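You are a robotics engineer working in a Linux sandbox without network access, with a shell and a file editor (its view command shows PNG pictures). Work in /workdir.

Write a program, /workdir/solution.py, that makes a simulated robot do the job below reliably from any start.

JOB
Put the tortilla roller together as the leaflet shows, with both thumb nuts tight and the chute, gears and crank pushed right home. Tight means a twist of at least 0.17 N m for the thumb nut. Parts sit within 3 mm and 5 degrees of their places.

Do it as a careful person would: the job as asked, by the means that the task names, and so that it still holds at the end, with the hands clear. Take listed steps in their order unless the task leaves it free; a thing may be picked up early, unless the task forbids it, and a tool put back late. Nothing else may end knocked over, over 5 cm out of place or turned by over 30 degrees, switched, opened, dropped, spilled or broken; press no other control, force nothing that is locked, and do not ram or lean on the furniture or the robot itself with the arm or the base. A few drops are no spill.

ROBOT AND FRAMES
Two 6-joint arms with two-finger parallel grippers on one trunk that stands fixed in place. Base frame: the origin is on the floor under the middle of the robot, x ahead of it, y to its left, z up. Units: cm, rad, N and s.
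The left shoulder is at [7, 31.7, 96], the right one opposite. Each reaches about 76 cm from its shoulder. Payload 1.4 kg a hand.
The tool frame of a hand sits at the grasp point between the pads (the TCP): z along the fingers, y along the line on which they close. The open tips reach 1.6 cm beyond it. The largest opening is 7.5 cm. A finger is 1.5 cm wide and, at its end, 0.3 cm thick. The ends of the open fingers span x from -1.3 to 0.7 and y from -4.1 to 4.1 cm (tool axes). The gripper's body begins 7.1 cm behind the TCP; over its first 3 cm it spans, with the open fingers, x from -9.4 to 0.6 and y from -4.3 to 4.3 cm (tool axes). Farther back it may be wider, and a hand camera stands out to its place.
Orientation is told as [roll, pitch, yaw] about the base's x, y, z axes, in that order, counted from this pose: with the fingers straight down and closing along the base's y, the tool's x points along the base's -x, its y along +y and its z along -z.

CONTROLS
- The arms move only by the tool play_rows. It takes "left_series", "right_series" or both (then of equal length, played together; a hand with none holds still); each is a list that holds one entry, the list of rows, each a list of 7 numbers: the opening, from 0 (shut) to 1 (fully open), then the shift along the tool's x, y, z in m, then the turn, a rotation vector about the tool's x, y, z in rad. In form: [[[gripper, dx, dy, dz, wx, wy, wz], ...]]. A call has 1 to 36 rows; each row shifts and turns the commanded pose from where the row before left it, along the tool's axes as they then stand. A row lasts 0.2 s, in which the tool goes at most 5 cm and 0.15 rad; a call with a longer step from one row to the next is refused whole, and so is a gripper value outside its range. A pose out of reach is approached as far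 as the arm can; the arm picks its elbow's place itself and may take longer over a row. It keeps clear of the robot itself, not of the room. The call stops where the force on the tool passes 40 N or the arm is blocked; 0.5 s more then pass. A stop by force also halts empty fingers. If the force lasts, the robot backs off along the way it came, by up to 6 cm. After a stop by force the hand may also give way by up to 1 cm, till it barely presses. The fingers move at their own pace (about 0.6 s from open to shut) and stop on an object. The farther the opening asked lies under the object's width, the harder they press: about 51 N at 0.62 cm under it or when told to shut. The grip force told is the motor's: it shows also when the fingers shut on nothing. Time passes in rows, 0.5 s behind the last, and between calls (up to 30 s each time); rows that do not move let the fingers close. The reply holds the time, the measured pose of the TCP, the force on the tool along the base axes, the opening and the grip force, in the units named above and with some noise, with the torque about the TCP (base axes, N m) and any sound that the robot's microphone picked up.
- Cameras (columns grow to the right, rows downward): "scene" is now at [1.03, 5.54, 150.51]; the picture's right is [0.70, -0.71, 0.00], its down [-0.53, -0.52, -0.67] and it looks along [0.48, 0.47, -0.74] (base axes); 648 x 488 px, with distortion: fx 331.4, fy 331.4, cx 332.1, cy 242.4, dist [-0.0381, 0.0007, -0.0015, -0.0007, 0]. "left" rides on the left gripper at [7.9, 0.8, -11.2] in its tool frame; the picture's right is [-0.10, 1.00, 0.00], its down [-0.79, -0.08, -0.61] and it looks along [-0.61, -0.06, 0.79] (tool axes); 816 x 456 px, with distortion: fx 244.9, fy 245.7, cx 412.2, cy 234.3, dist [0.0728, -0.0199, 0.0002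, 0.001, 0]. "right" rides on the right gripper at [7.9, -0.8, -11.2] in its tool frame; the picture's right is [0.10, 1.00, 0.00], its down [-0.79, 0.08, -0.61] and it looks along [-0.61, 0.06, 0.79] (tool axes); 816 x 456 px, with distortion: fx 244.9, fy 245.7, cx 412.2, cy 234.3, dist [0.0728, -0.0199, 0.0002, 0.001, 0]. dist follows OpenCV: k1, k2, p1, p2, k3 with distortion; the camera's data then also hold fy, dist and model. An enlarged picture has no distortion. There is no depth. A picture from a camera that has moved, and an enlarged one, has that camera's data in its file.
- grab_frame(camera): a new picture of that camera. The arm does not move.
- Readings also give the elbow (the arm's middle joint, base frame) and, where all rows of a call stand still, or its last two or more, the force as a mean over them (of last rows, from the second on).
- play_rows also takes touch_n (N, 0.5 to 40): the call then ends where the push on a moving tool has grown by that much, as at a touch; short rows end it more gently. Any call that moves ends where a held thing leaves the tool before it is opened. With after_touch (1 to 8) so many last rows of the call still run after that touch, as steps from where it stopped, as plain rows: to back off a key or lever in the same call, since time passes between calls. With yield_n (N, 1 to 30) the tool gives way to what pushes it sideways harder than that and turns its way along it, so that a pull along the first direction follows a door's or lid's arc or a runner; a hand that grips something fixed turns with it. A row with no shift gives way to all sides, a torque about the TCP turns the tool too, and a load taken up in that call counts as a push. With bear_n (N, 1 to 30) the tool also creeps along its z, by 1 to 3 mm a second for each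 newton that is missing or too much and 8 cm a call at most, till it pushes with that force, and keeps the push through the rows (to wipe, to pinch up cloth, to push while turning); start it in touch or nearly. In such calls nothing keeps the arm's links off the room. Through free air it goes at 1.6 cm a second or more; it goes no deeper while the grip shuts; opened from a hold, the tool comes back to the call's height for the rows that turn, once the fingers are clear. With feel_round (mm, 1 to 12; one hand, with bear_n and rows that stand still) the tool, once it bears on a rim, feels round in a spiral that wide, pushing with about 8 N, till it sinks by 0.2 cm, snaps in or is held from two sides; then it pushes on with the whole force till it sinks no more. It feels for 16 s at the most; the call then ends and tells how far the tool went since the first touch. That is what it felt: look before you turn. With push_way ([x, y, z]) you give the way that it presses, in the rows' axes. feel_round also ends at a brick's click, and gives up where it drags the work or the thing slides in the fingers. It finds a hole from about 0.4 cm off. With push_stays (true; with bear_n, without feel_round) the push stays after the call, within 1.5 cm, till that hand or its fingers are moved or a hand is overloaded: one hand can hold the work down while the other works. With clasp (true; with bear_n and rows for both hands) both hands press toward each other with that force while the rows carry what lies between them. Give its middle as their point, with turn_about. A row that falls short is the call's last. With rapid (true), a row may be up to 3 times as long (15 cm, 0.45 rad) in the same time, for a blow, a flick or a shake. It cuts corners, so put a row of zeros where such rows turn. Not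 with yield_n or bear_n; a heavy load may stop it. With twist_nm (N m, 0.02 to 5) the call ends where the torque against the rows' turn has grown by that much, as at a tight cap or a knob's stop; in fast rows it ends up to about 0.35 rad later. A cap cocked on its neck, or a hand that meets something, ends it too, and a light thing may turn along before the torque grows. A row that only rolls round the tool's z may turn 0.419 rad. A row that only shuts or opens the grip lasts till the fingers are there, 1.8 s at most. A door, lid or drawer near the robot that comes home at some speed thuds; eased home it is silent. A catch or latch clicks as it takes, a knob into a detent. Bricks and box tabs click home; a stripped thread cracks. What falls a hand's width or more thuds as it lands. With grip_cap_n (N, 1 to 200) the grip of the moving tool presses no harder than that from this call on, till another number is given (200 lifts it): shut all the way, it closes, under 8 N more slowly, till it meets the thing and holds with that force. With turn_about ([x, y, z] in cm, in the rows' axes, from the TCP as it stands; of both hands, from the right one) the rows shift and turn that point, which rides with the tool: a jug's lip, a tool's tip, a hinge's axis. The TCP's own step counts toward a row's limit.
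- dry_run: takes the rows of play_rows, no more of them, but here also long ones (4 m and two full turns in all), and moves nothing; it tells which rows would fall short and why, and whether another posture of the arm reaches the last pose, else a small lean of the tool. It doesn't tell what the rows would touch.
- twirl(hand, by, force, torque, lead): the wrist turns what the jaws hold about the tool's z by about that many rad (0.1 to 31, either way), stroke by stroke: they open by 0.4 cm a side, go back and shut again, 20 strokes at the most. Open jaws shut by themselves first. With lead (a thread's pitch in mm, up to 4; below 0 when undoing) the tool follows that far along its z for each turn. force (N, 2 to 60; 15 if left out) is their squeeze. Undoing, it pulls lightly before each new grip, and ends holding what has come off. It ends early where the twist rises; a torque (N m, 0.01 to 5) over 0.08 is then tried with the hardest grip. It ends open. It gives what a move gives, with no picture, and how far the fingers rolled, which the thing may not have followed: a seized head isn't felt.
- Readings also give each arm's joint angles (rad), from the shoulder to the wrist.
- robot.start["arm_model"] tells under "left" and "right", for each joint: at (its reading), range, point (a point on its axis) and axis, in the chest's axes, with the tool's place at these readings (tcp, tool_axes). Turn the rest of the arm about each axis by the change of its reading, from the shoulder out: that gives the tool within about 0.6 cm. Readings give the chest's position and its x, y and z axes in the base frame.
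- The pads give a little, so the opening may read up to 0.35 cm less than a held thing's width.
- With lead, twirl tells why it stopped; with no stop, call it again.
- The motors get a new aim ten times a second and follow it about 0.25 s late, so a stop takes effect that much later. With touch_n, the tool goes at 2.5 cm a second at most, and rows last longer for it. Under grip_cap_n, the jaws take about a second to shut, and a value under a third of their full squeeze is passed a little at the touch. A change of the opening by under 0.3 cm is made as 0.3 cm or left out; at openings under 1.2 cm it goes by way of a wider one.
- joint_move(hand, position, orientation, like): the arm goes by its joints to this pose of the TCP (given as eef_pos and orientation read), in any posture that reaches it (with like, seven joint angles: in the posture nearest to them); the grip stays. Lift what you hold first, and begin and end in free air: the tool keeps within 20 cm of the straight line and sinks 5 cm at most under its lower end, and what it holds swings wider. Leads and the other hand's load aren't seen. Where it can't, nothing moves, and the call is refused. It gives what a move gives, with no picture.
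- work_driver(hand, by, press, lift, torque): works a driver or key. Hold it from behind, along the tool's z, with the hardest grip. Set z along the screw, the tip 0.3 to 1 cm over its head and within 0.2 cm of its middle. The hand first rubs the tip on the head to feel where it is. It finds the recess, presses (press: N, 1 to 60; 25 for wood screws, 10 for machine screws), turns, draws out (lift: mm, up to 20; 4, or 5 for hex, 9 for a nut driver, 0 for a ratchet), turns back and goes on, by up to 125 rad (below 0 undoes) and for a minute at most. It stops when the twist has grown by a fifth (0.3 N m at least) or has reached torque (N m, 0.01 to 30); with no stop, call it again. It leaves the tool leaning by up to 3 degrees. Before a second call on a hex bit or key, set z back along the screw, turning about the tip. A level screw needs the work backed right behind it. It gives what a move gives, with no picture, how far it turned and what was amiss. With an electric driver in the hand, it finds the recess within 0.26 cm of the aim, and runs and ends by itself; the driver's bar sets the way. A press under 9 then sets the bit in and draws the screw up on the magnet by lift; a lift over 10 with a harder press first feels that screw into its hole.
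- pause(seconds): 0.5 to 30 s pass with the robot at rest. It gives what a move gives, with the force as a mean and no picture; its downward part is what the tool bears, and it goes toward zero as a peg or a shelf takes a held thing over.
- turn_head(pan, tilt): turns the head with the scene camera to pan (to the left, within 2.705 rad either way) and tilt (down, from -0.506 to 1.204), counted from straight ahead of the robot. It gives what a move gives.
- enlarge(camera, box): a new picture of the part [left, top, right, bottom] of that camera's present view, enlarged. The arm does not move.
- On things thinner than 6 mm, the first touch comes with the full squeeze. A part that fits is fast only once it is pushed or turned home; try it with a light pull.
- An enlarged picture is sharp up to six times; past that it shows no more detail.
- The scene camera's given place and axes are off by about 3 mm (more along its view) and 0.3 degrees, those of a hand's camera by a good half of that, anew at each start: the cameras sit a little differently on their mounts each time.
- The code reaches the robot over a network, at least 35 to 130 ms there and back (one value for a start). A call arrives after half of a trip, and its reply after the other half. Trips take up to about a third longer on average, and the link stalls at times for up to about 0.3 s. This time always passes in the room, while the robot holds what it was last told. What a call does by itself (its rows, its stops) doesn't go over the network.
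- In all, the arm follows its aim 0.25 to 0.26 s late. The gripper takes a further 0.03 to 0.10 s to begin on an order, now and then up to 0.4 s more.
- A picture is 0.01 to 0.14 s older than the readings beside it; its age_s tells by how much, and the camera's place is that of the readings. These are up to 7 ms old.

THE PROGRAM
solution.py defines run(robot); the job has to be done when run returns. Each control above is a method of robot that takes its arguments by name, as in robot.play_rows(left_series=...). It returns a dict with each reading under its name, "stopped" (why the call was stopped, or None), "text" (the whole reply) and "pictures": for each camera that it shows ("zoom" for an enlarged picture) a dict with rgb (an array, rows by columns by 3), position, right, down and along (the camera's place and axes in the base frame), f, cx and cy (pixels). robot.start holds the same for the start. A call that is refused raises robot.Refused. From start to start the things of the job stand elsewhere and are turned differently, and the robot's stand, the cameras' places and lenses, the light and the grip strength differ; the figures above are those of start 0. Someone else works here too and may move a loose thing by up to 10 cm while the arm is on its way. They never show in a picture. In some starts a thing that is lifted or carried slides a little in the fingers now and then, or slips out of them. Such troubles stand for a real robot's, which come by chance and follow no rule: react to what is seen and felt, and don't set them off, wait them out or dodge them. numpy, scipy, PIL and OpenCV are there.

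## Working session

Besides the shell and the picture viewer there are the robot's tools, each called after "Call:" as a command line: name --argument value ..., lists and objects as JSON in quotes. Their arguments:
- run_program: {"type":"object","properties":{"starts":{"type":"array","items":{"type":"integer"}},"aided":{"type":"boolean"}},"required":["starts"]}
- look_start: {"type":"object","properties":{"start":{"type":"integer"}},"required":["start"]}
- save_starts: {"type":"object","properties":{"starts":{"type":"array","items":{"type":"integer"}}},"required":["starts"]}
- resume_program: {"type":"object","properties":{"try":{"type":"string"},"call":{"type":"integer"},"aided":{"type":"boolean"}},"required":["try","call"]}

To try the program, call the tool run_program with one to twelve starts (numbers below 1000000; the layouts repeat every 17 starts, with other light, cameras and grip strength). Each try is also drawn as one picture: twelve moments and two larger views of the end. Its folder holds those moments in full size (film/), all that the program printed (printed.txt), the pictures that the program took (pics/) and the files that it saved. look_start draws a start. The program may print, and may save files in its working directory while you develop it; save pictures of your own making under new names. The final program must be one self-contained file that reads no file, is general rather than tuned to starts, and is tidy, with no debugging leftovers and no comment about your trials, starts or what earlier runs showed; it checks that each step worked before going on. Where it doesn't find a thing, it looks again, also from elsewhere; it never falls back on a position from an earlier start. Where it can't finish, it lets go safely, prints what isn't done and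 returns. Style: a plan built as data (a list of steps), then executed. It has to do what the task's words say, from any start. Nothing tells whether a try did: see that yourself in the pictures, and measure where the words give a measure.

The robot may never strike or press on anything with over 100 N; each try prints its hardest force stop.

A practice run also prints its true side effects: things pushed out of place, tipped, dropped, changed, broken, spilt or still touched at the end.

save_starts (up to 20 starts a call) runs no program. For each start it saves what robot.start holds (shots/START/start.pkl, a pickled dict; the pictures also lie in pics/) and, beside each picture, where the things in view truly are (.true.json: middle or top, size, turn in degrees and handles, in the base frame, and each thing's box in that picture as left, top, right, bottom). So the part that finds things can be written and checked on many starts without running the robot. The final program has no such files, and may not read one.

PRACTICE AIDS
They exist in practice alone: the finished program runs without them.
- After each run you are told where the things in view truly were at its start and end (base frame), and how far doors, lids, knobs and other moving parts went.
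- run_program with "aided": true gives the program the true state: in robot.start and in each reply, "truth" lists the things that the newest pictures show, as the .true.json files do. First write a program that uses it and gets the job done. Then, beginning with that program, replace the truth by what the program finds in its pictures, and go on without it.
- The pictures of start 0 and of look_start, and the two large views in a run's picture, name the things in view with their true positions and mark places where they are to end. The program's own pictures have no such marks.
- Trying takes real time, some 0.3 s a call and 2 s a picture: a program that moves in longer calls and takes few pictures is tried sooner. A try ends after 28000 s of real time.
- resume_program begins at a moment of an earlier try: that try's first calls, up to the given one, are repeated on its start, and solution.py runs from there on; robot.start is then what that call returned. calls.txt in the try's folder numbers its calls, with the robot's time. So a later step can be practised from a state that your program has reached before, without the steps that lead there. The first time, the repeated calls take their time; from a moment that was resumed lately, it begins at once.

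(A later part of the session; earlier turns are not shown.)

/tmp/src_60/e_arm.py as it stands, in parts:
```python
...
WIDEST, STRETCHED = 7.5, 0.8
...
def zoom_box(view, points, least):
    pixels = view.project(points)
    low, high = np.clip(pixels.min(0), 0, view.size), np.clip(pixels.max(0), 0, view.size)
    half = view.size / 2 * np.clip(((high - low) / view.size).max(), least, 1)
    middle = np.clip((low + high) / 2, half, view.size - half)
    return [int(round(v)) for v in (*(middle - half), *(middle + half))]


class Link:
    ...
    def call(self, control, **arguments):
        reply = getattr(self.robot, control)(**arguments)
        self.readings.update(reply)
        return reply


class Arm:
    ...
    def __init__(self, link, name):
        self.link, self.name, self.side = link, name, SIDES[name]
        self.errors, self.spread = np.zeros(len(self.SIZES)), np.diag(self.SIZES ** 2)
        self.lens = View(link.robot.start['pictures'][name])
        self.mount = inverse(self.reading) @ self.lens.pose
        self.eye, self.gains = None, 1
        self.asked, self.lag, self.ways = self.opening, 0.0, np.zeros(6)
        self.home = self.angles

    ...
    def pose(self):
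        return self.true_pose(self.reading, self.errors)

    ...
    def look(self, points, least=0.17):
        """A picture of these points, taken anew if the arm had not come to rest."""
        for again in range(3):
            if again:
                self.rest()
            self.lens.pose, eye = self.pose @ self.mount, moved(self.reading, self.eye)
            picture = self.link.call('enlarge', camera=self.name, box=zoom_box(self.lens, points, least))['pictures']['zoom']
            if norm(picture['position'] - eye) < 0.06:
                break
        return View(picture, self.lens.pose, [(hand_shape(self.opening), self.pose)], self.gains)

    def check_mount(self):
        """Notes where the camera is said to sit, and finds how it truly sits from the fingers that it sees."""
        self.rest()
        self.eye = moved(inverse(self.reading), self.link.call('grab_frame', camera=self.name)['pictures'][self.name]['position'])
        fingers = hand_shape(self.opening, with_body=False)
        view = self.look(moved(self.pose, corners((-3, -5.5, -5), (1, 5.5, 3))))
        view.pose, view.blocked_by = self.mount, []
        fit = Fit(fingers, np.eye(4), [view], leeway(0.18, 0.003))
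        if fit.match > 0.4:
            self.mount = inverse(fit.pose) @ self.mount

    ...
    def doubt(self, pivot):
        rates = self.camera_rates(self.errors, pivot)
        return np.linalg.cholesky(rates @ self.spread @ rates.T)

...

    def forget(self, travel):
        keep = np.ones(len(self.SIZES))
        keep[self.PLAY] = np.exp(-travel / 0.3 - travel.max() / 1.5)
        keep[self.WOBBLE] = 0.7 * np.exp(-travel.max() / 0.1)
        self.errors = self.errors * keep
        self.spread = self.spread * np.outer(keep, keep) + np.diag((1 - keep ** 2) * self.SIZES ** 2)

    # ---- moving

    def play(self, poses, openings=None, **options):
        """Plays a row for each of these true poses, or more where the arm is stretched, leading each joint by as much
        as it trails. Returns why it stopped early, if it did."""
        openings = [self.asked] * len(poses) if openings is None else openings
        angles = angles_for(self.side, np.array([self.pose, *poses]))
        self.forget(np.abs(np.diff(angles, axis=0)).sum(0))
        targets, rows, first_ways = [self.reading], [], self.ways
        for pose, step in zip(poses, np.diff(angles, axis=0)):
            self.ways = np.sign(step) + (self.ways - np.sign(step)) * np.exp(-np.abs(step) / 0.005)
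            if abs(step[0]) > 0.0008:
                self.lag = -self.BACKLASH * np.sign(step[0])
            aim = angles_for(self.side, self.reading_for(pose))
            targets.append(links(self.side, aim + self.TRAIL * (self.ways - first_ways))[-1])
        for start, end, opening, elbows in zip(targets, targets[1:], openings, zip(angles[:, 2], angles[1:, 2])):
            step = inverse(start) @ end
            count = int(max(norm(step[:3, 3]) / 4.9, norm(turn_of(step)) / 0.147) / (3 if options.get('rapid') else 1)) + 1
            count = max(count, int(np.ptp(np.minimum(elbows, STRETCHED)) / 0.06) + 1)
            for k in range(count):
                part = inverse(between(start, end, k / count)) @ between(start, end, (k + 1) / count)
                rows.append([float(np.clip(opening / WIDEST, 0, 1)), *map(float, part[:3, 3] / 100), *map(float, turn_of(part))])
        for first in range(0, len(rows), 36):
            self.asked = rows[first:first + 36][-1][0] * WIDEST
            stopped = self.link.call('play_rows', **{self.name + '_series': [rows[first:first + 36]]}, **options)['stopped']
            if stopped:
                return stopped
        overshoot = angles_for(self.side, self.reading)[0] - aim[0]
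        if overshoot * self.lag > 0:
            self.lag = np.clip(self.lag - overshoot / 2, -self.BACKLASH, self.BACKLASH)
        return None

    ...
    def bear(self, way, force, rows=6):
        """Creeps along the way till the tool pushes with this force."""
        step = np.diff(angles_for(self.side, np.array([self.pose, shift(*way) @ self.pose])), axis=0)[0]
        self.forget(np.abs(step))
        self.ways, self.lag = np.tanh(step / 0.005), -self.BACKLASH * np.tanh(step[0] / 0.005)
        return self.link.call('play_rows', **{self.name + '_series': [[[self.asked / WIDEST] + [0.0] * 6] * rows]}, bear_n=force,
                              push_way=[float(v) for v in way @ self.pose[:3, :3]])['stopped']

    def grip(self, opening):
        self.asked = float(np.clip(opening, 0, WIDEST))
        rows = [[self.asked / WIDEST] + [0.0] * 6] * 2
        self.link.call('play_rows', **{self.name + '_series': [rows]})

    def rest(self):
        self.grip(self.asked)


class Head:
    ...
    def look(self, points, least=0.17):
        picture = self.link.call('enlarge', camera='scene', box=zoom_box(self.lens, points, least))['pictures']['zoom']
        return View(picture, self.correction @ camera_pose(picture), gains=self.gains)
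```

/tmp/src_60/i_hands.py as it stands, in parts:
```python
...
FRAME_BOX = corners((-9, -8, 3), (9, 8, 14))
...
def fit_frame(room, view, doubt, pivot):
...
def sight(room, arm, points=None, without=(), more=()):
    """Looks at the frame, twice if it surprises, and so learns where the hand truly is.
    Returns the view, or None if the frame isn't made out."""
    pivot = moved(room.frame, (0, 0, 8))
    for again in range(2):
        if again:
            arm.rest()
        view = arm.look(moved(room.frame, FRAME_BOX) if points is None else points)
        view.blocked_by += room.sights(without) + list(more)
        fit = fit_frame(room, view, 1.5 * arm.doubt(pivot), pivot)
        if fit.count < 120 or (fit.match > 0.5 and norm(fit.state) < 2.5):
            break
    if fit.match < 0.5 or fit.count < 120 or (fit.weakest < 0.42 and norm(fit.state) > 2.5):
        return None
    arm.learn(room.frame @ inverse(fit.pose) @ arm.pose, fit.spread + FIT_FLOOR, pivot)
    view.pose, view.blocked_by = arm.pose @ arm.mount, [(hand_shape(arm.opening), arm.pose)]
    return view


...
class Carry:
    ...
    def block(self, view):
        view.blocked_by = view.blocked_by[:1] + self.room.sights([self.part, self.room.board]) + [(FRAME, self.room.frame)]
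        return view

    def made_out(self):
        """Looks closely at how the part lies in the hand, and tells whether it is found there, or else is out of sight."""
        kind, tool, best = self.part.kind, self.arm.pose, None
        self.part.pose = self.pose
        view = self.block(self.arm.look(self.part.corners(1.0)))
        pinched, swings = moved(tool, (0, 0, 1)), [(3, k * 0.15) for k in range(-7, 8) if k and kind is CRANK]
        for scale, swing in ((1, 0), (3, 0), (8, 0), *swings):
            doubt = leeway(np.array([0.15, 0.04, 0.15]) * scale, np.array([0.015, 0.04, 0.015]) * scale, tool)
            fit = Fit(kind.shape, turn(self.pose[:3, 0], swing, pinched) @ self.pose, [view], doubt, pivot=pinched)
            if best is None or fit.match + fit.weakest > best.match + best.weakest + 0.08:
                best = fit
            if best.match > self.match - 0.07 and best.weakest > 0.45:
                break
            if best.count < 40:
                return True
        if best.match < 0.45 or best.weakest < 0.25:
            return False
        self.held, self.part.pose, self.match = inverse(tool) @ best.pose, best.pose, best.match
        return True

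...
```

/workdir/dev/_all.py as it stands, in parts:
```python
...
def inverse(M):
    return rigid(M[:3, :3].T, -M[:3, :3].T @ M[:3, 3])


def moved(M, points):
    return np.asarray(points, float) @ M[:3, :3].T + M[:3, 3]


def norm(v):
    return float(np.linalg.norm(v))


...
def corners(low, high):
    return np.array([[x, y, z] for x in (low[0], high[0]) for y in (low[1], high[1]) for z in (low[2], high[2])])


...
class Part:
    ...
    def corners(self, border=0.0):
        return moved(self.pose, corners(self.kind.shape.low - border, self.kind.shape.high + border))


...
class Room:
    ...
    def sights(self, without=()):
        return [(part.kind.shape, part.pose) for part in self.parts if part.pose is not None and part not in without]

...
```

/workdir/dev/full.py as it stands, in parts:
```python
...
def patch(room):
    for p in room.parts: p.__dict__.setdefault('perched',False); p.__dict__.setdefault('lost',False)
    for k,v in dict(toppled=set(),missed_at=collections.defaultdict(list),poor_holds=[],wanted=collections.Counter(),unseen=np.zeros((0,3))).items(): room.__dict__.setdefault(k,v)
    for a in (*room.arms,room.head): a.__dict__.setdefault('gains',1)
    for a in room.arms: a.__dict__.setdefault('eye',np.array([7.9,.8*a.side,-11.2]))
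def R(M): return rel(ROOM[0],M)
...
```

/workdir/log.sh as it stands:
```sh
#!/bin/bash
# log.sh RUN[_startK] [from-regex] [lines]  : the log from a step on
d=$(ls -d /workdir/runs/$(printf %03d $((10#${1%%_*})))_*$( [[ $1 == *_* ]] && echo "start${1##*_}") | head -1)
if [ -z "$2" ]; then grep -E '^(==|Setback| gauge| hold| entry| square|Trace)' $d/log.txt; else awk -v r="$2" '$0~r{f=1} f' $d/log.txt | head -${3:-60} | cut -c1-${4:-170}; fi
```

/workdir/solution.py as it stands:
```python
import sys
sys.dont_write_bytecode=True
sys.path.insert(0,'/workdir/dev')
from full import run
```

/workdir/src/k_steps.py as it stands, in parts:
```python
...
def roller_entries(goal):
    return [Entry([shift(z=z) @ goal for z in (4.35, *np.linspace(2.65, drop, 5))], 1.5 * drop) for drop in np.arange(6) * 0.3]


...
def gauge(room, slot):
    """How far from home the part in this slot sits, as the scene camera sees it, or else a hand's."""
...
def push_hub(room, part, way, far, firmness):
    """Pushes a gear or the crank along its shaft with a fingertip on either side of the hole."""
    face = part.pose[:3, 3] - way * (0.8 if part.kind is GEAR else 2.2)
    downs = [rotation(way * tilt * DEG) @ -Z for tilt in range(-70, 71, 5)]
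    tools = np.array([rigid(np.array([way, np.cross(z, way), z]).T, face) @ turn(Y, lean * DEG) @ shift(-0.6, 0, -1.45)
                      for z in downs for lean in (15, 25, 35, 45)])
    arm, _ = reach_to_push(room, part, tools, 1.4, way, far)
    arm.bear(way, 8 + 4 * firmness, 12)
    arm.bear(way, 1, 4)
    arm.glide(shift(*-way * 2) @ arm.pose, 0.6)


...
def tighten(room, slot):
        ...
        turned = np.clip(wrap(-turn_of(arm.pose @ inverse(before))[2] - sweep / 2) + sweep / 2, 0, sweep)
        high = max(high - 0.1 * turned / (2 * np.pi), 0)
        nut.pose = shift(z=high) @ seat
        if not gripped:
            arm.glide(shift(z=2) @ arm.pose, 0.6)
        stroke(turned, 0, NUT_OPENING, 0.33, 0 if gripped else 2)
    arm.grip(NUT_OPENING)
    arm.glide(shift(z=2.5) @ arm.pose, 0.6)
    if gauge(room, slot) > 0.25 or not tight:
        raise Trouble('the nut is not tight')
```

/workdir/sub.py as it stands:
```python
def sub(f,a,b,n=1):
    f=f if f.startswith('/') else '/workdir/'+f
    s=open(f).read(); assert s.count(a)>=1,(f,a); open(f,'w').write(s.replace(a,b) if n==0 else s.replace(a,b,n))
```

```bash
cd /workdir; python - <<'F'
from sub import sub
sub('src/e_arm.py','''        """A picture of these points, taken anew if the arm had not come to rest."""
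        for again in range(3):
            if again:
                self.rest()
            self.lens.pose, eye = self.pose @ self.mount, moved(self.reading, self.eye)
            picture = self.link.call('enlarge', camera=self.name, box=zoom_box(self.lens, points, least))['pictures']['zoom']
            if norm(picture['position'] - eye) < 0.06:
                break
''','''        self.come_to_rest()
        self.lens.pose = self.pose @ self.mount
        picture = self.link.call('enlarge', camera=self.name, box=zoom_box(self.lens, points, least))['pictures']['zoom']
''')
sub('src/e_arm.py','''        """Notes where the camera is said to sit, and finds how it truly sits from the fingers that it sees."""
        self.rest()
        self.eye = moved(inverse(self.reading), self.link.call('grab_frame', camera=self.name)['pictures'][self.name]['position'])
''','''        """Finds how the camera truly sits, from the fingers that it sees."""
        self.come_to_rest()
''')
sub('src/e_arm.py',"        self.eye, self.gains = None, 1\n","        self.at_rest, self.gains = False, 1\n")
sub('src/e_arm.py','''    def rest(self):
        self.grip(self.asked)
''','''    def come_to_rest(self):
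        for _ in range(4):
            if not self.at_rest:
                before = self.reading
                self.grip(self.asked)
                self.at_rest = norm(gap(before, self.reading) * (1, 1, 1, 15, 15, 15)) < 0.1
''')
sub('src/e_arm.py','''        self.asked = float(np.clip(opening, 0, WIDEST))
        rows = [[self.asked / WIDEST] + [0.0] * 6] * 2
        self.link.call('play_rows', **{self.name + '_series': [rows]})
''','''        self.asked = float(np.clip(opening, 0, WIDEST))
        self.send([[self.asked / WIDEST] + [0.0] * 6] * 2)
''')
sub('src/e_arm.py','''        return self.link.call('play_rows', **{self.name + '_series': [[[self.asked / WIDEST] + [0.0] * 6] * rows]}, bear_n=force,
                              push_way=[float(v) for v in way @ self.pose[:3, :3]])['stopped']
''','''        return self.send([[self.asked / WIDEST] + [0.0] * 6] * rows, bear_n=force, push_way=[float(v) for v in way @ self.pose[:3, :3]])
''')
sub('src/e_arm.py','''            stopped = self.link.call('play_rows', **{self.name + '_series': [rows[first:first + 36]]}, **options)['stopped']
            if stopped:
''','''            if stopped := self.send(rows[first:first + 36], **options):
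''')
sub('src/e_arm.py','''    # ---- moving

''','''    # ---- moving

    def send(self, rows, **options):
        self.at_rest = False
        return self.link.call('play_rows', **{self.name + '_series': [rows]}, **options)['stopped']

''')
sub('src/i_hands.py','''    """Looks at the frame, twice if it surprises, and so learns where the hand truly is.
    Returns the view, or None if the frame isn't made out."""
    pivot = moved(room.frame, (0, 0, 8))
    for again in range(2):
        if again:
            arm.rest()
        view = arm.look(moved(room.frame, FRAME_BOX) if points is None else points)
        view.blocked_by += room.sights(without) + list(more)
        fit = fit_frame(room, view, 1.5 * arm.doubt(pivot), pivot)
        if fit.count < 120 or (fit.match > 0.5 and norm(fit.state) < 2.5):
            break
''','''    """Looks at the frame, and so learns where the hand truly is. Returns the view, or None if the frame isn't made out."""
    view, pivot = arm.look(moved(room.frame, FRAME_BOX) if points is None else points), moved(room.frame, (0, 0, 8))
    view.blocked_by += room.sights(without) + list(more)
    fit = fit_frame(room, view, 1.5 * arm.doubt(pivot), pivot)
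''')
sub('src/k_steps.py',"8 + 4 * firmness, 12","14 + 6 * firmness, 12")
sub('src/k_steps.py',"gauge(room, slot) > 0.25 or","gauge(room, slot) > 0.15 or")
sub('src/k_steps.py',"drop, 5))], 1.5 * drop)","drop, 5))], drop)")
F
grep -n "arm.look(\|self.look(\|\.look(" src/*.py | cut -c1-170
```

```text
src/e_arm.py:167:        view = self.look(moved(self.pose, corners((-3, -5.5, -5), (1, 5.5, 3))))
src/f_room.py:68:        view = self.head.look(points, least)
src/i_hands.py:48:    view, pivot = arm.look(moved(room.frame, FRAME_BOX) if points is None else points), moved(room.frame, (0, 0, 8))
src/i_hands.py:59:    view = arm.look(points)
src/i_hands.py:80:    camera.gains = camera.look(spots).gains_for(spots, TABLE_COLOUR)
src/i_hands.py:219:        view = self.block(self.arm.look(self.part.corners(1.0)))
src/j_find.py:101:    view = table_map(room, [room.head.look(moved(room.frame, corners((x0 - 1, y0 - 1, 0), (x1 + 1, y1 + 1, 0))))
src/j_find.py:111:    tile = arm.look(moved(room.frame, spot + corners((-20, -18, 0), (20, 18, 0))))
```

```bash
cd /workdir; python - <<'F'
from sub import sub
sub('src/e_arm.py','''that it sees."""
        self.come_to_rest()
        fingers''','''that it sees."""
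        fingers''')
sub('src/i_hands.py','''        kind, tool, best = self.part.kind, self.arm.pose, None
        self.part.pose = self.pose
        view = self.block(self.arm.look(self.part.corners(1.0)))
''','''        self.part.pose = self.pose
        view = self.block(self.arm.look(self.part.corners(1.0)))
        kind, tool, best = self.part.kind, self.arm.pose, None
''')
F
sed -i "s/a.__dict__.setdefault('eye',np.array(\[7.9,.8\*a.side,-11.2\]))/a.__dict__.setdefault('at_rest',False)/; s/^wrap_fn(Arm,'grip',after=.*/wrap_fn(lib,'pinch',after=lambda r,room,p,h: P(f'  grip {h.arm.opening}'))/" dev/full.py; echo '{"setbacks":3,"verb":1,"cap":2600}' > dev/opt.json
./log.sh 061_76 "== set the chute" 70 170 | grep -v "^  grip" | cut -c1-150
```

```text
== set the chute on the base (call 135, t=194, real 397)
 hold chute right cost=11.5 w=0.3 p=[23.5  8.9  4.3] z=[-0.28  0.42 -0.86] y=[-0.83 -0.56  0.  ]
   call136 right {} p=[62.3, -16.31, 83.41] f=[-5.6, -1.4, 0.2] tq=[0.01, -0.08, -0.03] o=3.33 g=0.1  
   call138 right {} p=[62.3, -16.31, 83.42] f=[-3.6, -0.2, 0.5] tq=[0.01, -0.05, 0.01] o=3.33 g=0.1  
   call140 right {} p=[62.3, -16.31, 83.42] f=[-2.4, -0.5, 0.8] tq=[0.0, -0.04, -0.04] o=3.33 g=0.0  
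   fit#47 frame m=0.80 w=0.77 n=647 d=[-0.18  0.18 -0.47] [-0.3 -0.   0.4] 0.1s
   fit#48 frame m=0.80 w=0.76 n=647 d=[-0.18  0.18 -0.47] [-0.3 -0.   0.4] 0.0s
   call143 right {} p=[62.3, -16.31, 83.42] f=[-2.8, -0.3, 0.1] tq=[0.0, -0.04, 0.0] o=3.33 g=0.0  
   call145 right {} p=[62.3, -16.31, 83.42] f=[-3.2, -0.1, -0.5] tq=[-0.01, 0.0, -0.01] o=3.33 g=0.0  
   fit#49 chute m=0.75 w=0.68 n=613 d=[ 0.1   0.03 -0.1 ] [ 0.2 -0.  -0.1] 0.1s
 hold chute right cost=11.7 w=0.3 p=[23.5  9.   4.2] z=[-0.29  0.42 -0.86] y=[-0.83 -0.56  0.  ]
   call147 right {} p=[62.79, -15.32, 80.87] f=[-4.0, -0.5, -0.3] tq=[-0.05, -0.04, 0.0] o=1.54 g=0.0  
   call149 right {} p=[62.79, -15.32, 80.88] f=[-4.3, -1.9, 0.8] tq=[-0.02, -0.05, 0.02] o=1.54 g=0.0  
   call151 right {} p=[62.8, -15.32, 80.88] f=[-3.6, -1.3, 0.1] tq=[-0.01, 0.0, 0.0] o=1.54 g=0.1  
   fit#50 chute m=0.73 w=0.63 n=625 d=[ 0.06 -0.09 -0.15] [0.1 0.1 0.2] 0.1s
   call153 right {'touch_n': 20} p=[63.93, -14.82, 79.2] f=[-6.8, -1.5, 2.0] tq=[-0.05, 0.02, 0.01] o=1.54 g=0.0  
   call154 right {} p=[63.98, -14.8, 79.25] f=[-1.3, -0.7, 1.8] tq=[-0.02, -0.04, -0.01] o=0.24 g=53.8  
   call155 right {} p=[63.63, -14.95, 80.29] f=[-1.2, -1.3, -2.0] tq=[0.0, -0.07, 0.01] o=0.24 g=54.4  
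   call157 right {} p=[63.63, -14.94, 80.3] f=[-0.1, 0.0, -2.6] tq=[-0.03, -0.07, -0.02] o=0.24 g=54.1  
   call159 right {} p=[63.64, -14.94, 80.31] f=[0.2, 0.2, -2.3] tq=[-0.02, -0.11, -0.01] o=0.24 g=54.4  
   fit#51 chute m=0.63 w=0.22 n=613 d=[-0.06 -0.05 -0.24] [0.1 0.9 1.2] 0.1s
   fit#52 chute m=0.63 w=0.25 n=612 d=[-0.09 -0.24 -0.06] [-0.4  0.4  0.5] 0.2s
   fit#53 chute m=0.63 w=0.26 n=611 d=[-0.1  -0.29 -0.02] [-0.5  0.3  0.4] 0.6s
   call161 right {'touch_n': 15} p=[64.04, -14.85, 79.39] f=[-0.2, -0.2, -0.6] tq=[-0.05, -0.08, -0.01] o=0.24 g=54.0  
  let go [18.28  5.4  -0.03] [  -0.3    0.8 -146. ]
   call162 right {} p=[64.13, -14.8, 79.28] f=[3.7, 0.6, -0.3] tq=[0.0, 0.01, 0.01] o=1.05 g=0.1  
   call163 right {} p=[62.93, -15.86, 81.96] f=[0.8, 0.2, -0.7] tq=[-0.01, 0.01, -0.04] o=1.05 g=0.0  
Setback at "set the chute on the base": the chute is not held well.
== set the chute on the base AFTER SETBACK (call 163, t=220, real 443)
   call164 right {} p=[18.98, -39.56, 102.26] f=[1.0, -0.1, 1.7] tq=[-0.01, -0.01, 0.02] o=1.05 g=0.1  
 hold chute right cost=11.6 w=0.3 p=[12.7  1.4  4.2] z=[-0.36  0.54 -0.76] y=[-0.83 -0.56  0.  ]
   call171 right {} p=[53.74, -5.09, 82.77] f=[-4.1, -2.3, 0.8] tq=[0.0, 0.03, 0.04] o=3.33 g=0.2  
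   call173 right {} p=[53.74, -5.09, 82.79] f=[-3.0, -0.4, 0.0] tq=[0.02, -0.02, 0.03] o=3.33 g=0.1  
   call175 right {} p=[53.74, -5.09, 82.79] f=[-2.5, -1.0, 0.0] tq=[0.01, 0.01, 0.0] o=3.33 g=0.0  
   fit#54 frame m=0.81 w=0.80 n=618 d=[ 0.1   0.02 -0.14] [ 0.1 -0.2 -0.1] 0.2s
   fit#55 frame m=0.81 w=0.80 n=617 d=[ 0.1   0.02 -0.14] [ 0.1 -0.2 -0.1] 0.1s
   call178 right {} p=[53.75, -5.09, 82.79] f=[-1.7, -0.9, -0.9] tq=[0.01, 0.02, 0.01] o=3.33 g=0.0  
   call180 right {} p=[53.75, -5.09, 82.79] f=[-1.8, -0.8, -0.8] tq=[-0.03, 0.01, 0.02] o=3.33 g=0.1  
   fit#56 chute m=0.72 w=0.67 n=666 d=[ 0.12  0.01 -0.11] [-0.2 -0.3 -0.2] 0.2s
 hold chute right cost=11.7 w=0.3 p=[12.7  1.6  4.1] z=[-0.36  0.54 -0.76] y=[-0.83 -0.56 -0.  ]
   call182 right {} p=[55.16, -4.44, 81.01] f=[0.8, 0.8, -1.0] tq=[-0.03, 0.07, 0.01] o=1.54 g=0.1  
   call184 right {} p=[55.15, -4.46, 80.99] f=[0.0, -0.9, 0.2] tq=[-0.01, 0.0, 0.02] o=1.54 g=0.0  
   call186 right {} p=[55.15, -4.46, 80.99] f=[-0.4, -0.9, 1.5] tq=[-0.02, -0.03, 0.01] o=1.54 g=0.0  
   fit#57 chute m=0.70 w=0.63 n=674 d=[-0.03  0.08 -0.05] [ 0.1 -0.1  0.1] 0.1s
   call188 right {'touch_n': 20} p=[56.06, -3.61, 79.53] f=[-2.9, -1.1, 0.6] tq=[-0.02, -0.01, 0.03] o=1.54 g=0.0  
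   call189 right {} p=[56.09, -3.59, 79.53] f=[1.4, 1.2, 1.7] tq=[-0.1, 0.16, 0.09] o=0.24 g=54.1  
   call190 right {} p=[55.62, -3.82, 80.33] f=[0.1, -0.5, -2.8] tq=[0.06, 0.01, 0.01] o=0.24 g=53.9  
   call192 right {} p=[55.63, -3.82, 80.33] f=[1.7, -0.1, -2.1] tq=[0.13, 0.03, 0.0] o=0.24 g=54.0  
   call194 right {} p=[55.63, -3.82, 80.34] f=[0.5, -0.2, -2.6] tq=[0.08, 0.01, 0.0] o=0.24 g=53.7  
   fit#58 chute m=0.73 w=0.60 n=680 d=[-0.27 -0.11 -0.02] [ 0.5  0.9 -0.4] 0.1s
 entry final=False cost=0.7 p=[ 31.6 -21.5   4.2] z=[-0.65  0.01 -0.76] y=[ 0.01 -1.   -0.02]
   call196 right {} p=[33.34, -23.18, 81.5] f=[-0.4, -0.6, -0.1] tq=[0.05, 0.13, 0.02] o=0.24 g=54.0  
   call198 right {} p=[33.34, -23.18, 81.5] f=[0.2, 0.3, -1.1] tq=[-0.01, 0.13, 0.0] o=0.24 g=53.8  
   call200 right {} p=[33.33, -23.18, 81.5] f=[-0.3, -0.6, -1.0] tq=[0.02, 0.12, 0.01] o=0.24 g=54.0  
   fit#59 chute m=0.75 w=0.63 n=679 d=[-0.01 -0.02  0.  ] [0.  0.2 0. ] 0.1s
   call202 right {'touch_n': 12} p=[33.51, -22.95, 78.73] f=[-0.6, -1.8, 2.3] tq=[0.06, 0.17, 0.02] o=0.24 g=54.0  
  let go [ 31.93 -14.85   0.1 ] [ -0.   -0.1 -90.1]
   call203 right {} p=[33.71, -22.97, 78.75] f=[-0.1, 0.5, 1.0] tq=[-0.06, 0.0, -0.02] o=0.91 g=0.0  
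   call204 right {} p=[33.74, -25.16, 80.97] f=[0.8, 0.8, -1.5] tq=[0.02, 0.0, -0.04] o=0.91 g=0.2  
 hold chute left cost=1.6 w=0.3 p=[ 27.2 -21.5   3.2] z=[ 0.64 -0.   -0.77] y=[0. 1. 0.]
   call205 right {} p=[19.01, -39.4, 102.36] f=[1.7, -0.2, -0.4] tq=[-0.01, -0.01, 0.03] o=0.91 g=0.0  
   call206 left {} p=[33.24, -16.7, 80.56] f=[-1.5, 3.2, 0.6] tq=[0.01, 0.01, 0.02] o=3.29 g=0.0  
```

```bash
cd /workdir; ls; wc -l src/*.py; cat dev/opt.json; cat build.sh; cat mk.sh; ls runs | tail -12
```

```text
build.sh
dev
fits.sh
good_60.py
log.sh
mk.sh
mock.sh
montage.py
pics
runs
shots
solution.py
src
start0
sub.py
tile.py
truths.py
    87 src/a_geometry.py
   174 src/b_shape.py
   217 src/c_models.py
   238 src/d_vision.py
   302 src/e_arm.py
   145 src/f_room.py
   247 src/g_plan.py
   399 src/i_hands.py
   290 src/j_find.py
   453 src/k_steps.py
   103 src/z_main.py
  2655 total
{"setbacks":3,"verb":1,"cap":2600}
#!/bin/bash
cd /workdir; cat src/[a-z]_*.py > solution.py; python -c "import ast;ast.parse(open('solution.py').read())" && wc solution.py
#!/bin/bash
# make a stub solution.py that runs dev/$1.py
cat > /workdir/solution.py <<F
import sys
sys.dont_write_bytecode=True
sys.path.insert(0,'/workdir/dev')
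from $1 import run
F
060_start73
061_start63
061_start70
061_start72
061_start74
061_start75
061_start76
061_start77
061_start78
061_start79
061_start80
062_start75
```

```bash
cd /workdir; diff -r /tmp/src_60 src | head -300
```

```text
diff -r /tmp/src_60/a_geometry.py src/a_geometry.py
0a1,5
> """Puts the tortilla roller together.
> 
> Shapes of the frame and its parts are fitted to the edges in the pictures, both to find them and to learn where the
> hands truly are. PLAN, near the end, lists the steps; each one checks its result and is tried again after a setback.
> """
diff -r /tmp/src_60/e_arm.py src/e_arm.py
91c91
<         self.eye, self.gains = None, 1
---
>         self.at_rest, self.gains = False, 1
158,165c158,160
<         """A picture of these points, taken anew if the arm had not come to rest."""
<         for again in range(3):
<             if again:
<                 self.rest()
<             self.lens.pose, eye = self.pose @ self.mount, moved(self.reading, self.eye)
<             picture = self.link.call('enlarge', camera=self.name, box=zoom_box(self.lens, points, least))['pictures']['zoom']
<             if norm(picture['position'] - eye) < 0.06:
<                 break
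---
>         self.come_to_rest()
>         self.lens.pose = self.pose @ self.mount
>         picture = self.link.call('enlarge', camera=self.name, box=zoom_box(self.lens, points, least))['pictures']['zoom']
169,171c164
<         """Notes where the camera is said to sit, and finds how it truly sits from the fingers that it sees."""
<         self.rest()
<         self.eye = moved(inverse(self.reading), self.link.call('grab_frame', camera=self.name)['pictures'][self.name]['position'])
---
>         """Finds how the camera truly sits, from the fingers that it sees."""
210a204,207
>     def send(self, rows, **options):
>         self.at_rest = False
>         return self.link.call('play_rows', **{self.name + '_series': [rows]}, **options)['stopped']
> 
233,234c230
<             stopped = self.link.call('play_rows', **{self.name + '_series': [rows[first:first + 36]]}, **options)['stopped']
<             if stopped:
---
>             if stopped := self.send(rows[first:first + 36], **options):
275,276c271
<         return self.link.call('play_rows', **{self.name + '_series': [[[self.asked / WIDEST] + [0.0] * 6] * rows]}, bear_n=force,
<                               push_way=[float(v) for v in way @ self.pose[:3, :3]])['stopped']
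---
>         return self.send([[self.asked / WIDEST] + [0.0] * 6] * rows, bear_n=force, push_way=[float(v) for v in way @ self.pose[:3, :3]])
280,281c275
<         rows = [[self.asked / WIDEST] + [0.0] * 6] * 2
<         self.link.call('play_rows', **{self.name + '_series': [rows]})
---
>         self.send([[self.asked / WIDEST] + [0.0] * 6] * 2)
283,284c277,282
<     def rest(self):
<         self.grip(self.asked)
---
>     def come_to_rest(self):
>         for _ in range(4):
>             if not self.at_rest:
>                 before = self.reading
>                 self.grip(self.asked)
>                 self.at_rest = norm(gap(before, self.reading) * (1, 1, 1, 15, 15, 15)) < 0.1
diff -r /tmp/src_60/i_hands.py src/i_hands.py
47,57c47,50
<     """Looks at the frame, twice if it surprises, and so learns where the hand truly is.
<     Returns the view, or None if the frame isn't made out."""
<     pivot = moved(room.frame, (0, 0, 8))
<     for again in range(2):
<         if again:
<             arm.rest()
<         view = arm.look(moved(room.frame, FRAME_BOX) if points is None else points)
<         view.blocked_by += room.sights(without) + list(more)
<         fit = fit_frame(room, view, 1.5 * arm.doubt(pivot), pivot)
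<         if fit.count < 120 or (fit.match > 0.5 and norm(fit.state) < 2.5):
<             break
---
>     """Looks at the frame, and so learns where the hand truly is. Returns the view, or None if the frame isn't made out."""
>     view, pivot = arm.look(moved(room.frame, FRAME_BOX) if points is None else points), moved(room.frame, (0, 0, 8))
>     view.blocked_by += room.sights(without) + list(more)
>     fit = fit_frame(room, view, 1.5 * arm.doubt(pivot), pivot)
224d216
<         kind, tool, best = self.part.kind, self.arm.pose, None
226a219
>         kind, tool, best = self.part.kind, self.arm.pose, None
diff -r /tmp/src_60/k_steps.py src/k_steps.py
10c10
<     return [Entry([shift(z=z) @ goal for z in (4.35, *np.linspace(2.65, drop, 5))], 1.5 * drop) for drop in np.arange(6) * 0.3]
---
>     return [Entry([shift(z=z) @ goal for z in (4.35, *np.linspace(2.65, drop, 5))], drop) for drop in np.arange(6) * 0.3]
162c162
<     fit = best_of(Fit(STUB, stub @ turn(X, k * np.pi / 12), [view], doubt) for k in range(6))
---
>     fit = best_of(Fit(STUB, stub @ shift(out) @ turn(X, k * np.pi / 12), [view], doubt) for k in range(6) for out in (0, -0.2, 0.2))
351c351
<     arm.bear(way, 8 + 4 * firmness, 12)
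---
>     arm.bear(way, 14 + 6 * firmness, 12)
452c452
<     if gauge(room, slot) > 0.25 or not tight:
---
>     if gauge(room, slot) > 0.15 or not tight:
diff -r /tmp/src_60/z_main.py src/z_main.py
53c53
<     """Sets down whatever is still held, and parks the arms."""
---
>     """Sets down whatever is still held, at a free place or else right under the hand, and parks the arms."""
55,57c55,60
<     if carry is not None and carry.arm.opening > 0.1:
<         put_down(carry, Planner(room, carry.part).entry(carry, rest_first=True))
<     elif carry is not None:
---
>     if carry and carry.arm.opening > 0.1:
>         with contextlib.suppress(Trouble):
>             put_down(carry, Planner(room, carry.part).entry(carry, rest_first=True))
>     if room.carry and carry.arm.opening > 0.1:
>         carry.lead(shift(z=TABLE - moved(carry.pose, carry.part.kind.skin)[:, 2].min()) @ carry.pose)
>     if room.carry:
84c87
<         except (Trouble, refused, np.linalg.LinAlgError) as trouble:
---
>         except (Trouble, refused, ValueError) as trouble:
```

```bash
cd /workdir; ./mk.sh full; cat solution.py; cat src/z_main.py; sed -n 150,302p src/e_arm.py
```

```text
import sys
sys.dont_write_bytecode=True
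sys.path.insert(0,'/workdir/dev')
from full import run


# ---------------------------------------------------------------- the plan
# A slot gives a part's place in the machine's axes, the way out of it, how far out the part may sit once it is
# let go, the ways in, how to seat the part, the roller whose square end it goes on, and how far aside it may sit.

Slot = collections.namedtuple('Slot', 'name kind place out loose entries seat shaft aside', defaults=[None, np.inf])
Step = collections.namedtuple('Step', 'title action slot', defaults=[None])

BASE = Slot('base', CHUTE, (0, -1.1, BASE_TOP), -Y, 6.6, chute_entries, seat_chute)
REAR = Slot('rear', PLAIN, (0, AXLE_Y, AXLE_HEIGHT), Z, 0.4, roller_entries, seat_roller)
FRONT = Slot('front', FORMING, (0, -AXLE_Y, AXLE_HEIGHT), Z, 0.4, roller_entries, seat_roller)
LEFT_WALL = Slot('left wall', BAR, (-STUD_X, 0, 10.2), Z, 0.4, bar_entries, seat_firmly)
RIGHT_WALL = Slot('right wall', BAR, (STUD_X, 0, 10.2), Z, 0.4, bar_entries, seat_firmly)
LEFT_STUD = Slot('left stud', NUT, (-STUD_X, 0, 12.2), Z, 1.1, nut_entries, seat_nut)
RIGHT_STUD = Slot('right stud', NUT, (STUD_X, 0, 12.2), Z, 1.1, nut_entries, seat_nut)
REAR_SQUARE = Slot('rear square', GEAR, (-9.45, AXLE_Y, AXLE_HEIGHT), -X, 1.7, gear_entries, seat_firmly, REAR)
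FRONT_SQUARE = Slot('front square', GEAR, (-9.45, -AXLE_Y, AXLE_HEIGHT), -X, 1.7, gear_entries, seat_firmly, FRONT)
RIGHT_SQUARE = Slot('right square', CRANK, (8.62, -AXLE_Y, AXLE_HEIGHT), X, 1.9, crank_entries, seat_firmly, FRONT)
RODS = Slot('rods', HOPPER, (0, 0, 9.2), Z, 0.3, hopper_entries, seat_firmly, aside=0.21)

PLAN = [
    Step('find the frame', locate_frame),
    Step('find the parts', survey),
    Step('learn where the hands truly are', calibrate_arms),
    Step('find what the head could not see', search_from_hands),
    Step('clear the way for the chute', clear_the_way),
    Step('set the chute on the base', put_in, BASE),
    Step('push the chute home', push_home, BASE),
    Step('lay the plain roller in the rear slots', put_in, REAR),
    Step('lay the forming roller in the front slots', put_in, FRONT),
    Step('put a bearing bar on the left wall', put_in, LEFT_WALL),
    Step('put a bearing bar on the right wall', put_in, RIGHT_WALL),
    Step('start a thumb nut on the left stud', put_in, LEFT_STUD),
    Step('tighten the left thumb nut', tighten, LEFT_STUD),
    Step('start a thumb nut on the right stud', put_in, RIGHT_STUD),
    Step('tighten the right thumb nut', tighten, RIGHT_STUD),
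    Step('put a gear on the plain roller', put_in, REAR_SQUARE),
    Step('push the rear gear home', push_home, REAR_SQUARE),
    Step('put a gear on the forming roller', put_in, FRONT_SQUARE),
    Step('push the front gear home', push_home, FRONT_SQUARE),
    Step('put the crank on the forming roller', put_in, RIGHT_SQUARE),
    Step('push the crank home', push_home, RIGHT_SQUARE),
    Step('see that the rear gear is still home', keep_home, REAR_SQUARE),
    Step('see that the front gear is still home', keep_home, FRONT_SQUARE),
    Step('see that the crank is still home', keep_home, RIGHT_SQUARE),
    Step('set the hopper on the rods', put_in, RODS),
]
MOST_SETBACKS = 4


def free_the_hands(room):
    """Sets down whatever is still held, at a free place or else right under the hand, and parks the arms."""
    carry = room.carry
    if carry and carry.arm.opening > 0.1:
        with contextlib.suppress(Trouble):
            put_down(carry, Planner(room, carry.part).entry(carry, rest_first=True))
    if room.carry and carry.arm.opening > 0.1:
        carry.lead(shift(z=TABLE - moved(carry.pose, carry.part.kind.skin)[:, 2].min()) @ carry.pose)
    if room.carry:
        carry.abandon()
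    park(room)


def is_done(room, step):
    return step.title in room.done and (step.slot is None or room.part_in(step.slot) is not None)


def attempt(room, step, after_setback):
    if after_setback and room.hands:
        free_the_hands(room)
        survey(room)
    if step.slot is None:
        step.action(room)
    else:
        room.done -= {other.title for other in PLAN[PLAN.index(step):] if other.slot is step.slot}
        step.action(room, step.slot)
    room.done.add(step.title)


def work(room, refused):
    setbacks, failed = collections.Counter(), False
    while step := next((step for step in PLAN if not is_done(room, step)), None):
        try:
            attempt(room, step, failed)
            failed = False
        except (Trouble, refused, ValueError) as trouble:
            print(f'Setback at "{step.title}": {trouble}.')
            setbacks[step.title] += 1
            failed = True
            if setbacks[step.title] > MOST_SETBACKS:
                return


def run(robot):
    room = Room(Link(robot))
    work(room, robot.Refused)
    try:
        free_the_hands(room)
    except (Trouble, robot.Refused) as trouble:
        print(f'The hands are not clear: {trouble}.')
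    undone = [step.title for step in PLAN if not is_done(room, step)]
    print('Not done: ' + '; '.join(undone) + '.' if undone else 'The tortilla roller is put together.')
    def solids(self):
        centres, radii = self.balls(self.angles, self.opening)
        hand = [box((-9.5, -6.5, -15), (0.7, 6.5, FINGER_END), self.pose), box((0, -2.5, -14.5), (10.5, 2.5, -10), self.pose)]
        return hand + [rod(r, -r, r, at=shift(*c)) for c, r in zip(centres[len(HAND):], radii[len(HAND):])]

    # ---- seeing

    def look(self, points, least=0.17):
        self.come_to_rest()
        self.lens.pose = self.pose @ self.mount
        picture = self.link.call('enlarge', camera=self.name, box=zoom_box(self.lens, points, least))['pictures']['zoom']
        return View(picture, self.lens.pose, [(hand_shape(self.opening), self.pose)], self.gains)

    def check_mount(self):
        """Finds how the camera truly sits, from the fingers that it sees."""
        fingers = hand_shape(self.opening, with_body=False)
        view = self.look(moved(self.pose, corners((-3, -5.5, -5), (1, 5.5, 3))))
        view.pose, view.blocked_by = self.mount, []
        fit = Fit(fingers, np.eye(4), [view], leeway(0.18, 0.003))
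        if fit.match > 0.4:
            self.mount = inverse(fit.pose) @ self.mount

    def camera_rates(self, errors, pivot):
        """How the camera's pose changes, as a twist about the pivot, with each error."""
        reading = self.reading
        back = inverse(self.true_pose(reading, errors))
        changes = [self.true_pose(reading, errors + step) @ back for step in np.diag(self.SIZES) * 0.01]
        return np.array([np.concatenate([moved(M, pivot) - pivot, turn_of(M)]) for M in changes]).T / (self.SIZES * 0.01)

    def doubt(self, pivot):
        rates = self.camera_rates(self.errors, pivot)
        return np.linalg.cholesky(rates @ self.spread @ rates.T)

    def learn(self, pose, spread, pivot):
        """Takes in a measured pose of the tool, whose own errors are twists about the pivot."""
        errors = self.errors
        for _ in range(3):
            rates = self.camera_rates(errors, pivot)
            M = pose @ inverse(self.true_pose(self.reading, errors))
            miss = np.concatenate([moved(M, pivot) - pivot, turn_of(M)]) + rates @ (errors - self.errors)
            gain = self.spread @ rates.T @ np.linalg.inv(rates @ self.spread @ rates.T + spread)
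            errors = self.errors + gain @ miss
        self.errors, self.spread = errors, self.spread - gain @ rates @ self.spread
        self.spread = (self.spread + self.spread.T) / 2

    def forget(self, travel):
        keep = np.ones(len(self.SIZES))
        keep[self.PLAY] = np.exp(-travel / 0.3 - travel.max() / 1.5)
        keep[self.WOBBLE] = 0.7 * np.exp(-travel.max() / 0.1)
        self.errors = self.errors * keep
        self.spread = self.spread * np.outer(keep, keep) + np.diag((1 - keep ** 2) * self.SIZES ** 2)

    # ---- moving

    def send(self, rows, **options):
        self.at_rest = False
        return self.link.call('play_rows', **{self.name + '_series': [rows]}, **options)['stopped']

    def play(self, poses, openings=None, **options):
        """Plays a row for each of these true poses, or more where the arm is stretched, leading each joint by as much
        as it trails. Returns why it stopped early, if it did."""
        openings = [self.asked] * len(poses) if openings is None else openings
        angles = angles_for(self.side, np.array([self.pose, *poses]))
        self.forget(np.abs(np.diff(angles, axis=0)).sum(0))
        targets, rows, first_ways = [self.reading], [], self.ways
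        for pose, step in zip(poses, np.diff(angles, axis=0)):
            self.ways = np.sign(step) + (self.ways - np.sign(step)) * np.exp(-np.abs(step) / 0.005)
            if abs(step[0]) > 0.0008:
                self.lag = -self.BACKLASH * np.sign(step[0])
            aim = angles_for(self.side, self.reading_for(pose))
            targets.append(links(self.side, aim + self.TRAIL * (self.ways - first_ways))[-1])
        for start, end, opening, elbows in zip(targets, targets[1:], openings, zip(angles[:, 2], angles[1:, 2])):
            step = inverse(start) @ end
            count = int(max(norm(step[:3, 3]) / 4.9, norm(turn_of(step)) / 0.147) / (3 if options.get('rapid') else 1)) + 1
            count = max(count, int(np.ptp(np.minimum(elbows, STRETCHED)) / 0.06) + 1)
            for k in range(count):
                part = inverse(between(start, end, k / count)) @ between(start, end, (k + 1) / count)
                rows.append([float(np.clip(opening / WIDEST, 0, 1)), *map(float, part[:3, 3] / 100), *map(float, turn_of(part))])
        for first in range(0, len(rows), 36):
            self.asked = rows[first:first + 36][-1][0] * WIDEST
            if stopped := self.send(rows[first:first + 36], **options):
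                return stopped
        overshoot = angles_for(self.side, self.reading)[0] - aim[0]
        if overshoot * self.lag > 0:
            self.lag = np.clip(self.lag - overshoot / 2, -self.BACKLASH, self.BACKLASH)
        return None

    def line(self, start, end, pace):
        twist = gap(start, end)
        count = int(np.ceil(max(norm(twist[:3]) / pace, norm(twist[3:]) / min(pace / 15, 0.12), 0.1)))
        return [between(start, end, share) for share in eased(count + 2 * (count > 2))]

    def glide(self, target, pace=1.0, **options):
        """Goes straight to the target, by `pace` cm a row."""
        return self.play(self.line(self.pose, target, pace), **options)

    def home_in(self, target, within=0.15, tries=2, **options):
        """Goes to the target and makes up for what the joints' friction holds back. Returns why it was stopped, if it was."""
        for _ in range(tries):
            miss = gap(self.pose, target)
            if norm(miss[:3]) < within and norm(miss[3:]) < within / 6:
                break
            if stopped := self.glide(target, **options):
                return stopped
        return None

    def follow(self, corners_, pace=3.5):
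        """Goes through these joint angles."""
        fine = np.concatenate([np.linspace(a, b, 40) for a, b in zip(corners_, corners_[1:])])
        tools = links(self.side, fine)[-1]
        shifts = np.linalg.norm(np.diff(tools[:, :3, 3], axis=0), axis=1) / pace
        turns = np.linalg.norm(np.diff(tools[:, :3, :3], axis=0), axis=(1, 2)) / np.sqrt(2) / 0.13
        marks = np.append(0, np.cumsum(np.maximum(shifts, turns) + 1e-9))
        steps = eased(int(marks[-1]) + 3) * marks[-1]
        return self.play(links(self.side, np.stack([np.interp(steps, marks, column) for column in fine.T], 1))[-1])

    def bear(self, way, force, rows=6):
        """Creeps along the way till the tool pushes with this force."""
        step = np.diff(angles_for(self.side, np.array([self.pose, shift(*way) @ self.pose])), axis=0)[0]
        self.forget(np.abs(step))
        self.ways, self.lag = np.tanh(step / 0.005), -self.BACKLASH * np.tanh(step[0] / 0.005)
        return self.send([[self.asked / WIDEST] + [0.0] * 6] * rows, bear_n=force, push_way=[float(v) for v in way @ self.pose[:3, :3]])

    def grip(self, opening):
        self.asked = float(np.clip(opening, 0, WIDEST))
        self.send([[self.asked / WIDEST] + [0.0] * 6] * 2)

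    def come_to_rest(self):
        for _ in range(4):
            if not self.at_rest:
                before = self.reading
                self.grip(self.asked)
                self.at_rest = norm(gap(before, self.reading) * (1, 1, 1, 15, 15, 15)) < 0.1


class Head:
    """The scene camera, turned toward the work."""

    def __init__(self, link):
        self.link, self.correction, self.gains = link, np.eye(4), 1
        self.lens = View(link.robot.start['pictures']['scene'])

    def face(self, point):
        way = point - self.lens.pose[:3, 3]
        self.link.call('turn_head', pan=float(np.arctan2(way[1], way[0])), tilt=float(min(np.arctan2(-way[2], norm(way[:2])), 1.2)))
        self.lens, self.correction = View(self.link.call('grab_frame', camera='scene')['pictures']['scene']), np.eye(4)

    def correct(self, motion):
        self.correction, self.lens.pose = motion @ self.correction, motion @ self.lens.pose

    def look(self, points, least=0.17):
        picture = self.link.call('enlarge', camera='scene', box=zoom_box(self.lens, points, least))['pictures']['zoom']
        return View(picture, self.correction @ camera_pose(picture), gains=self.gains)
```

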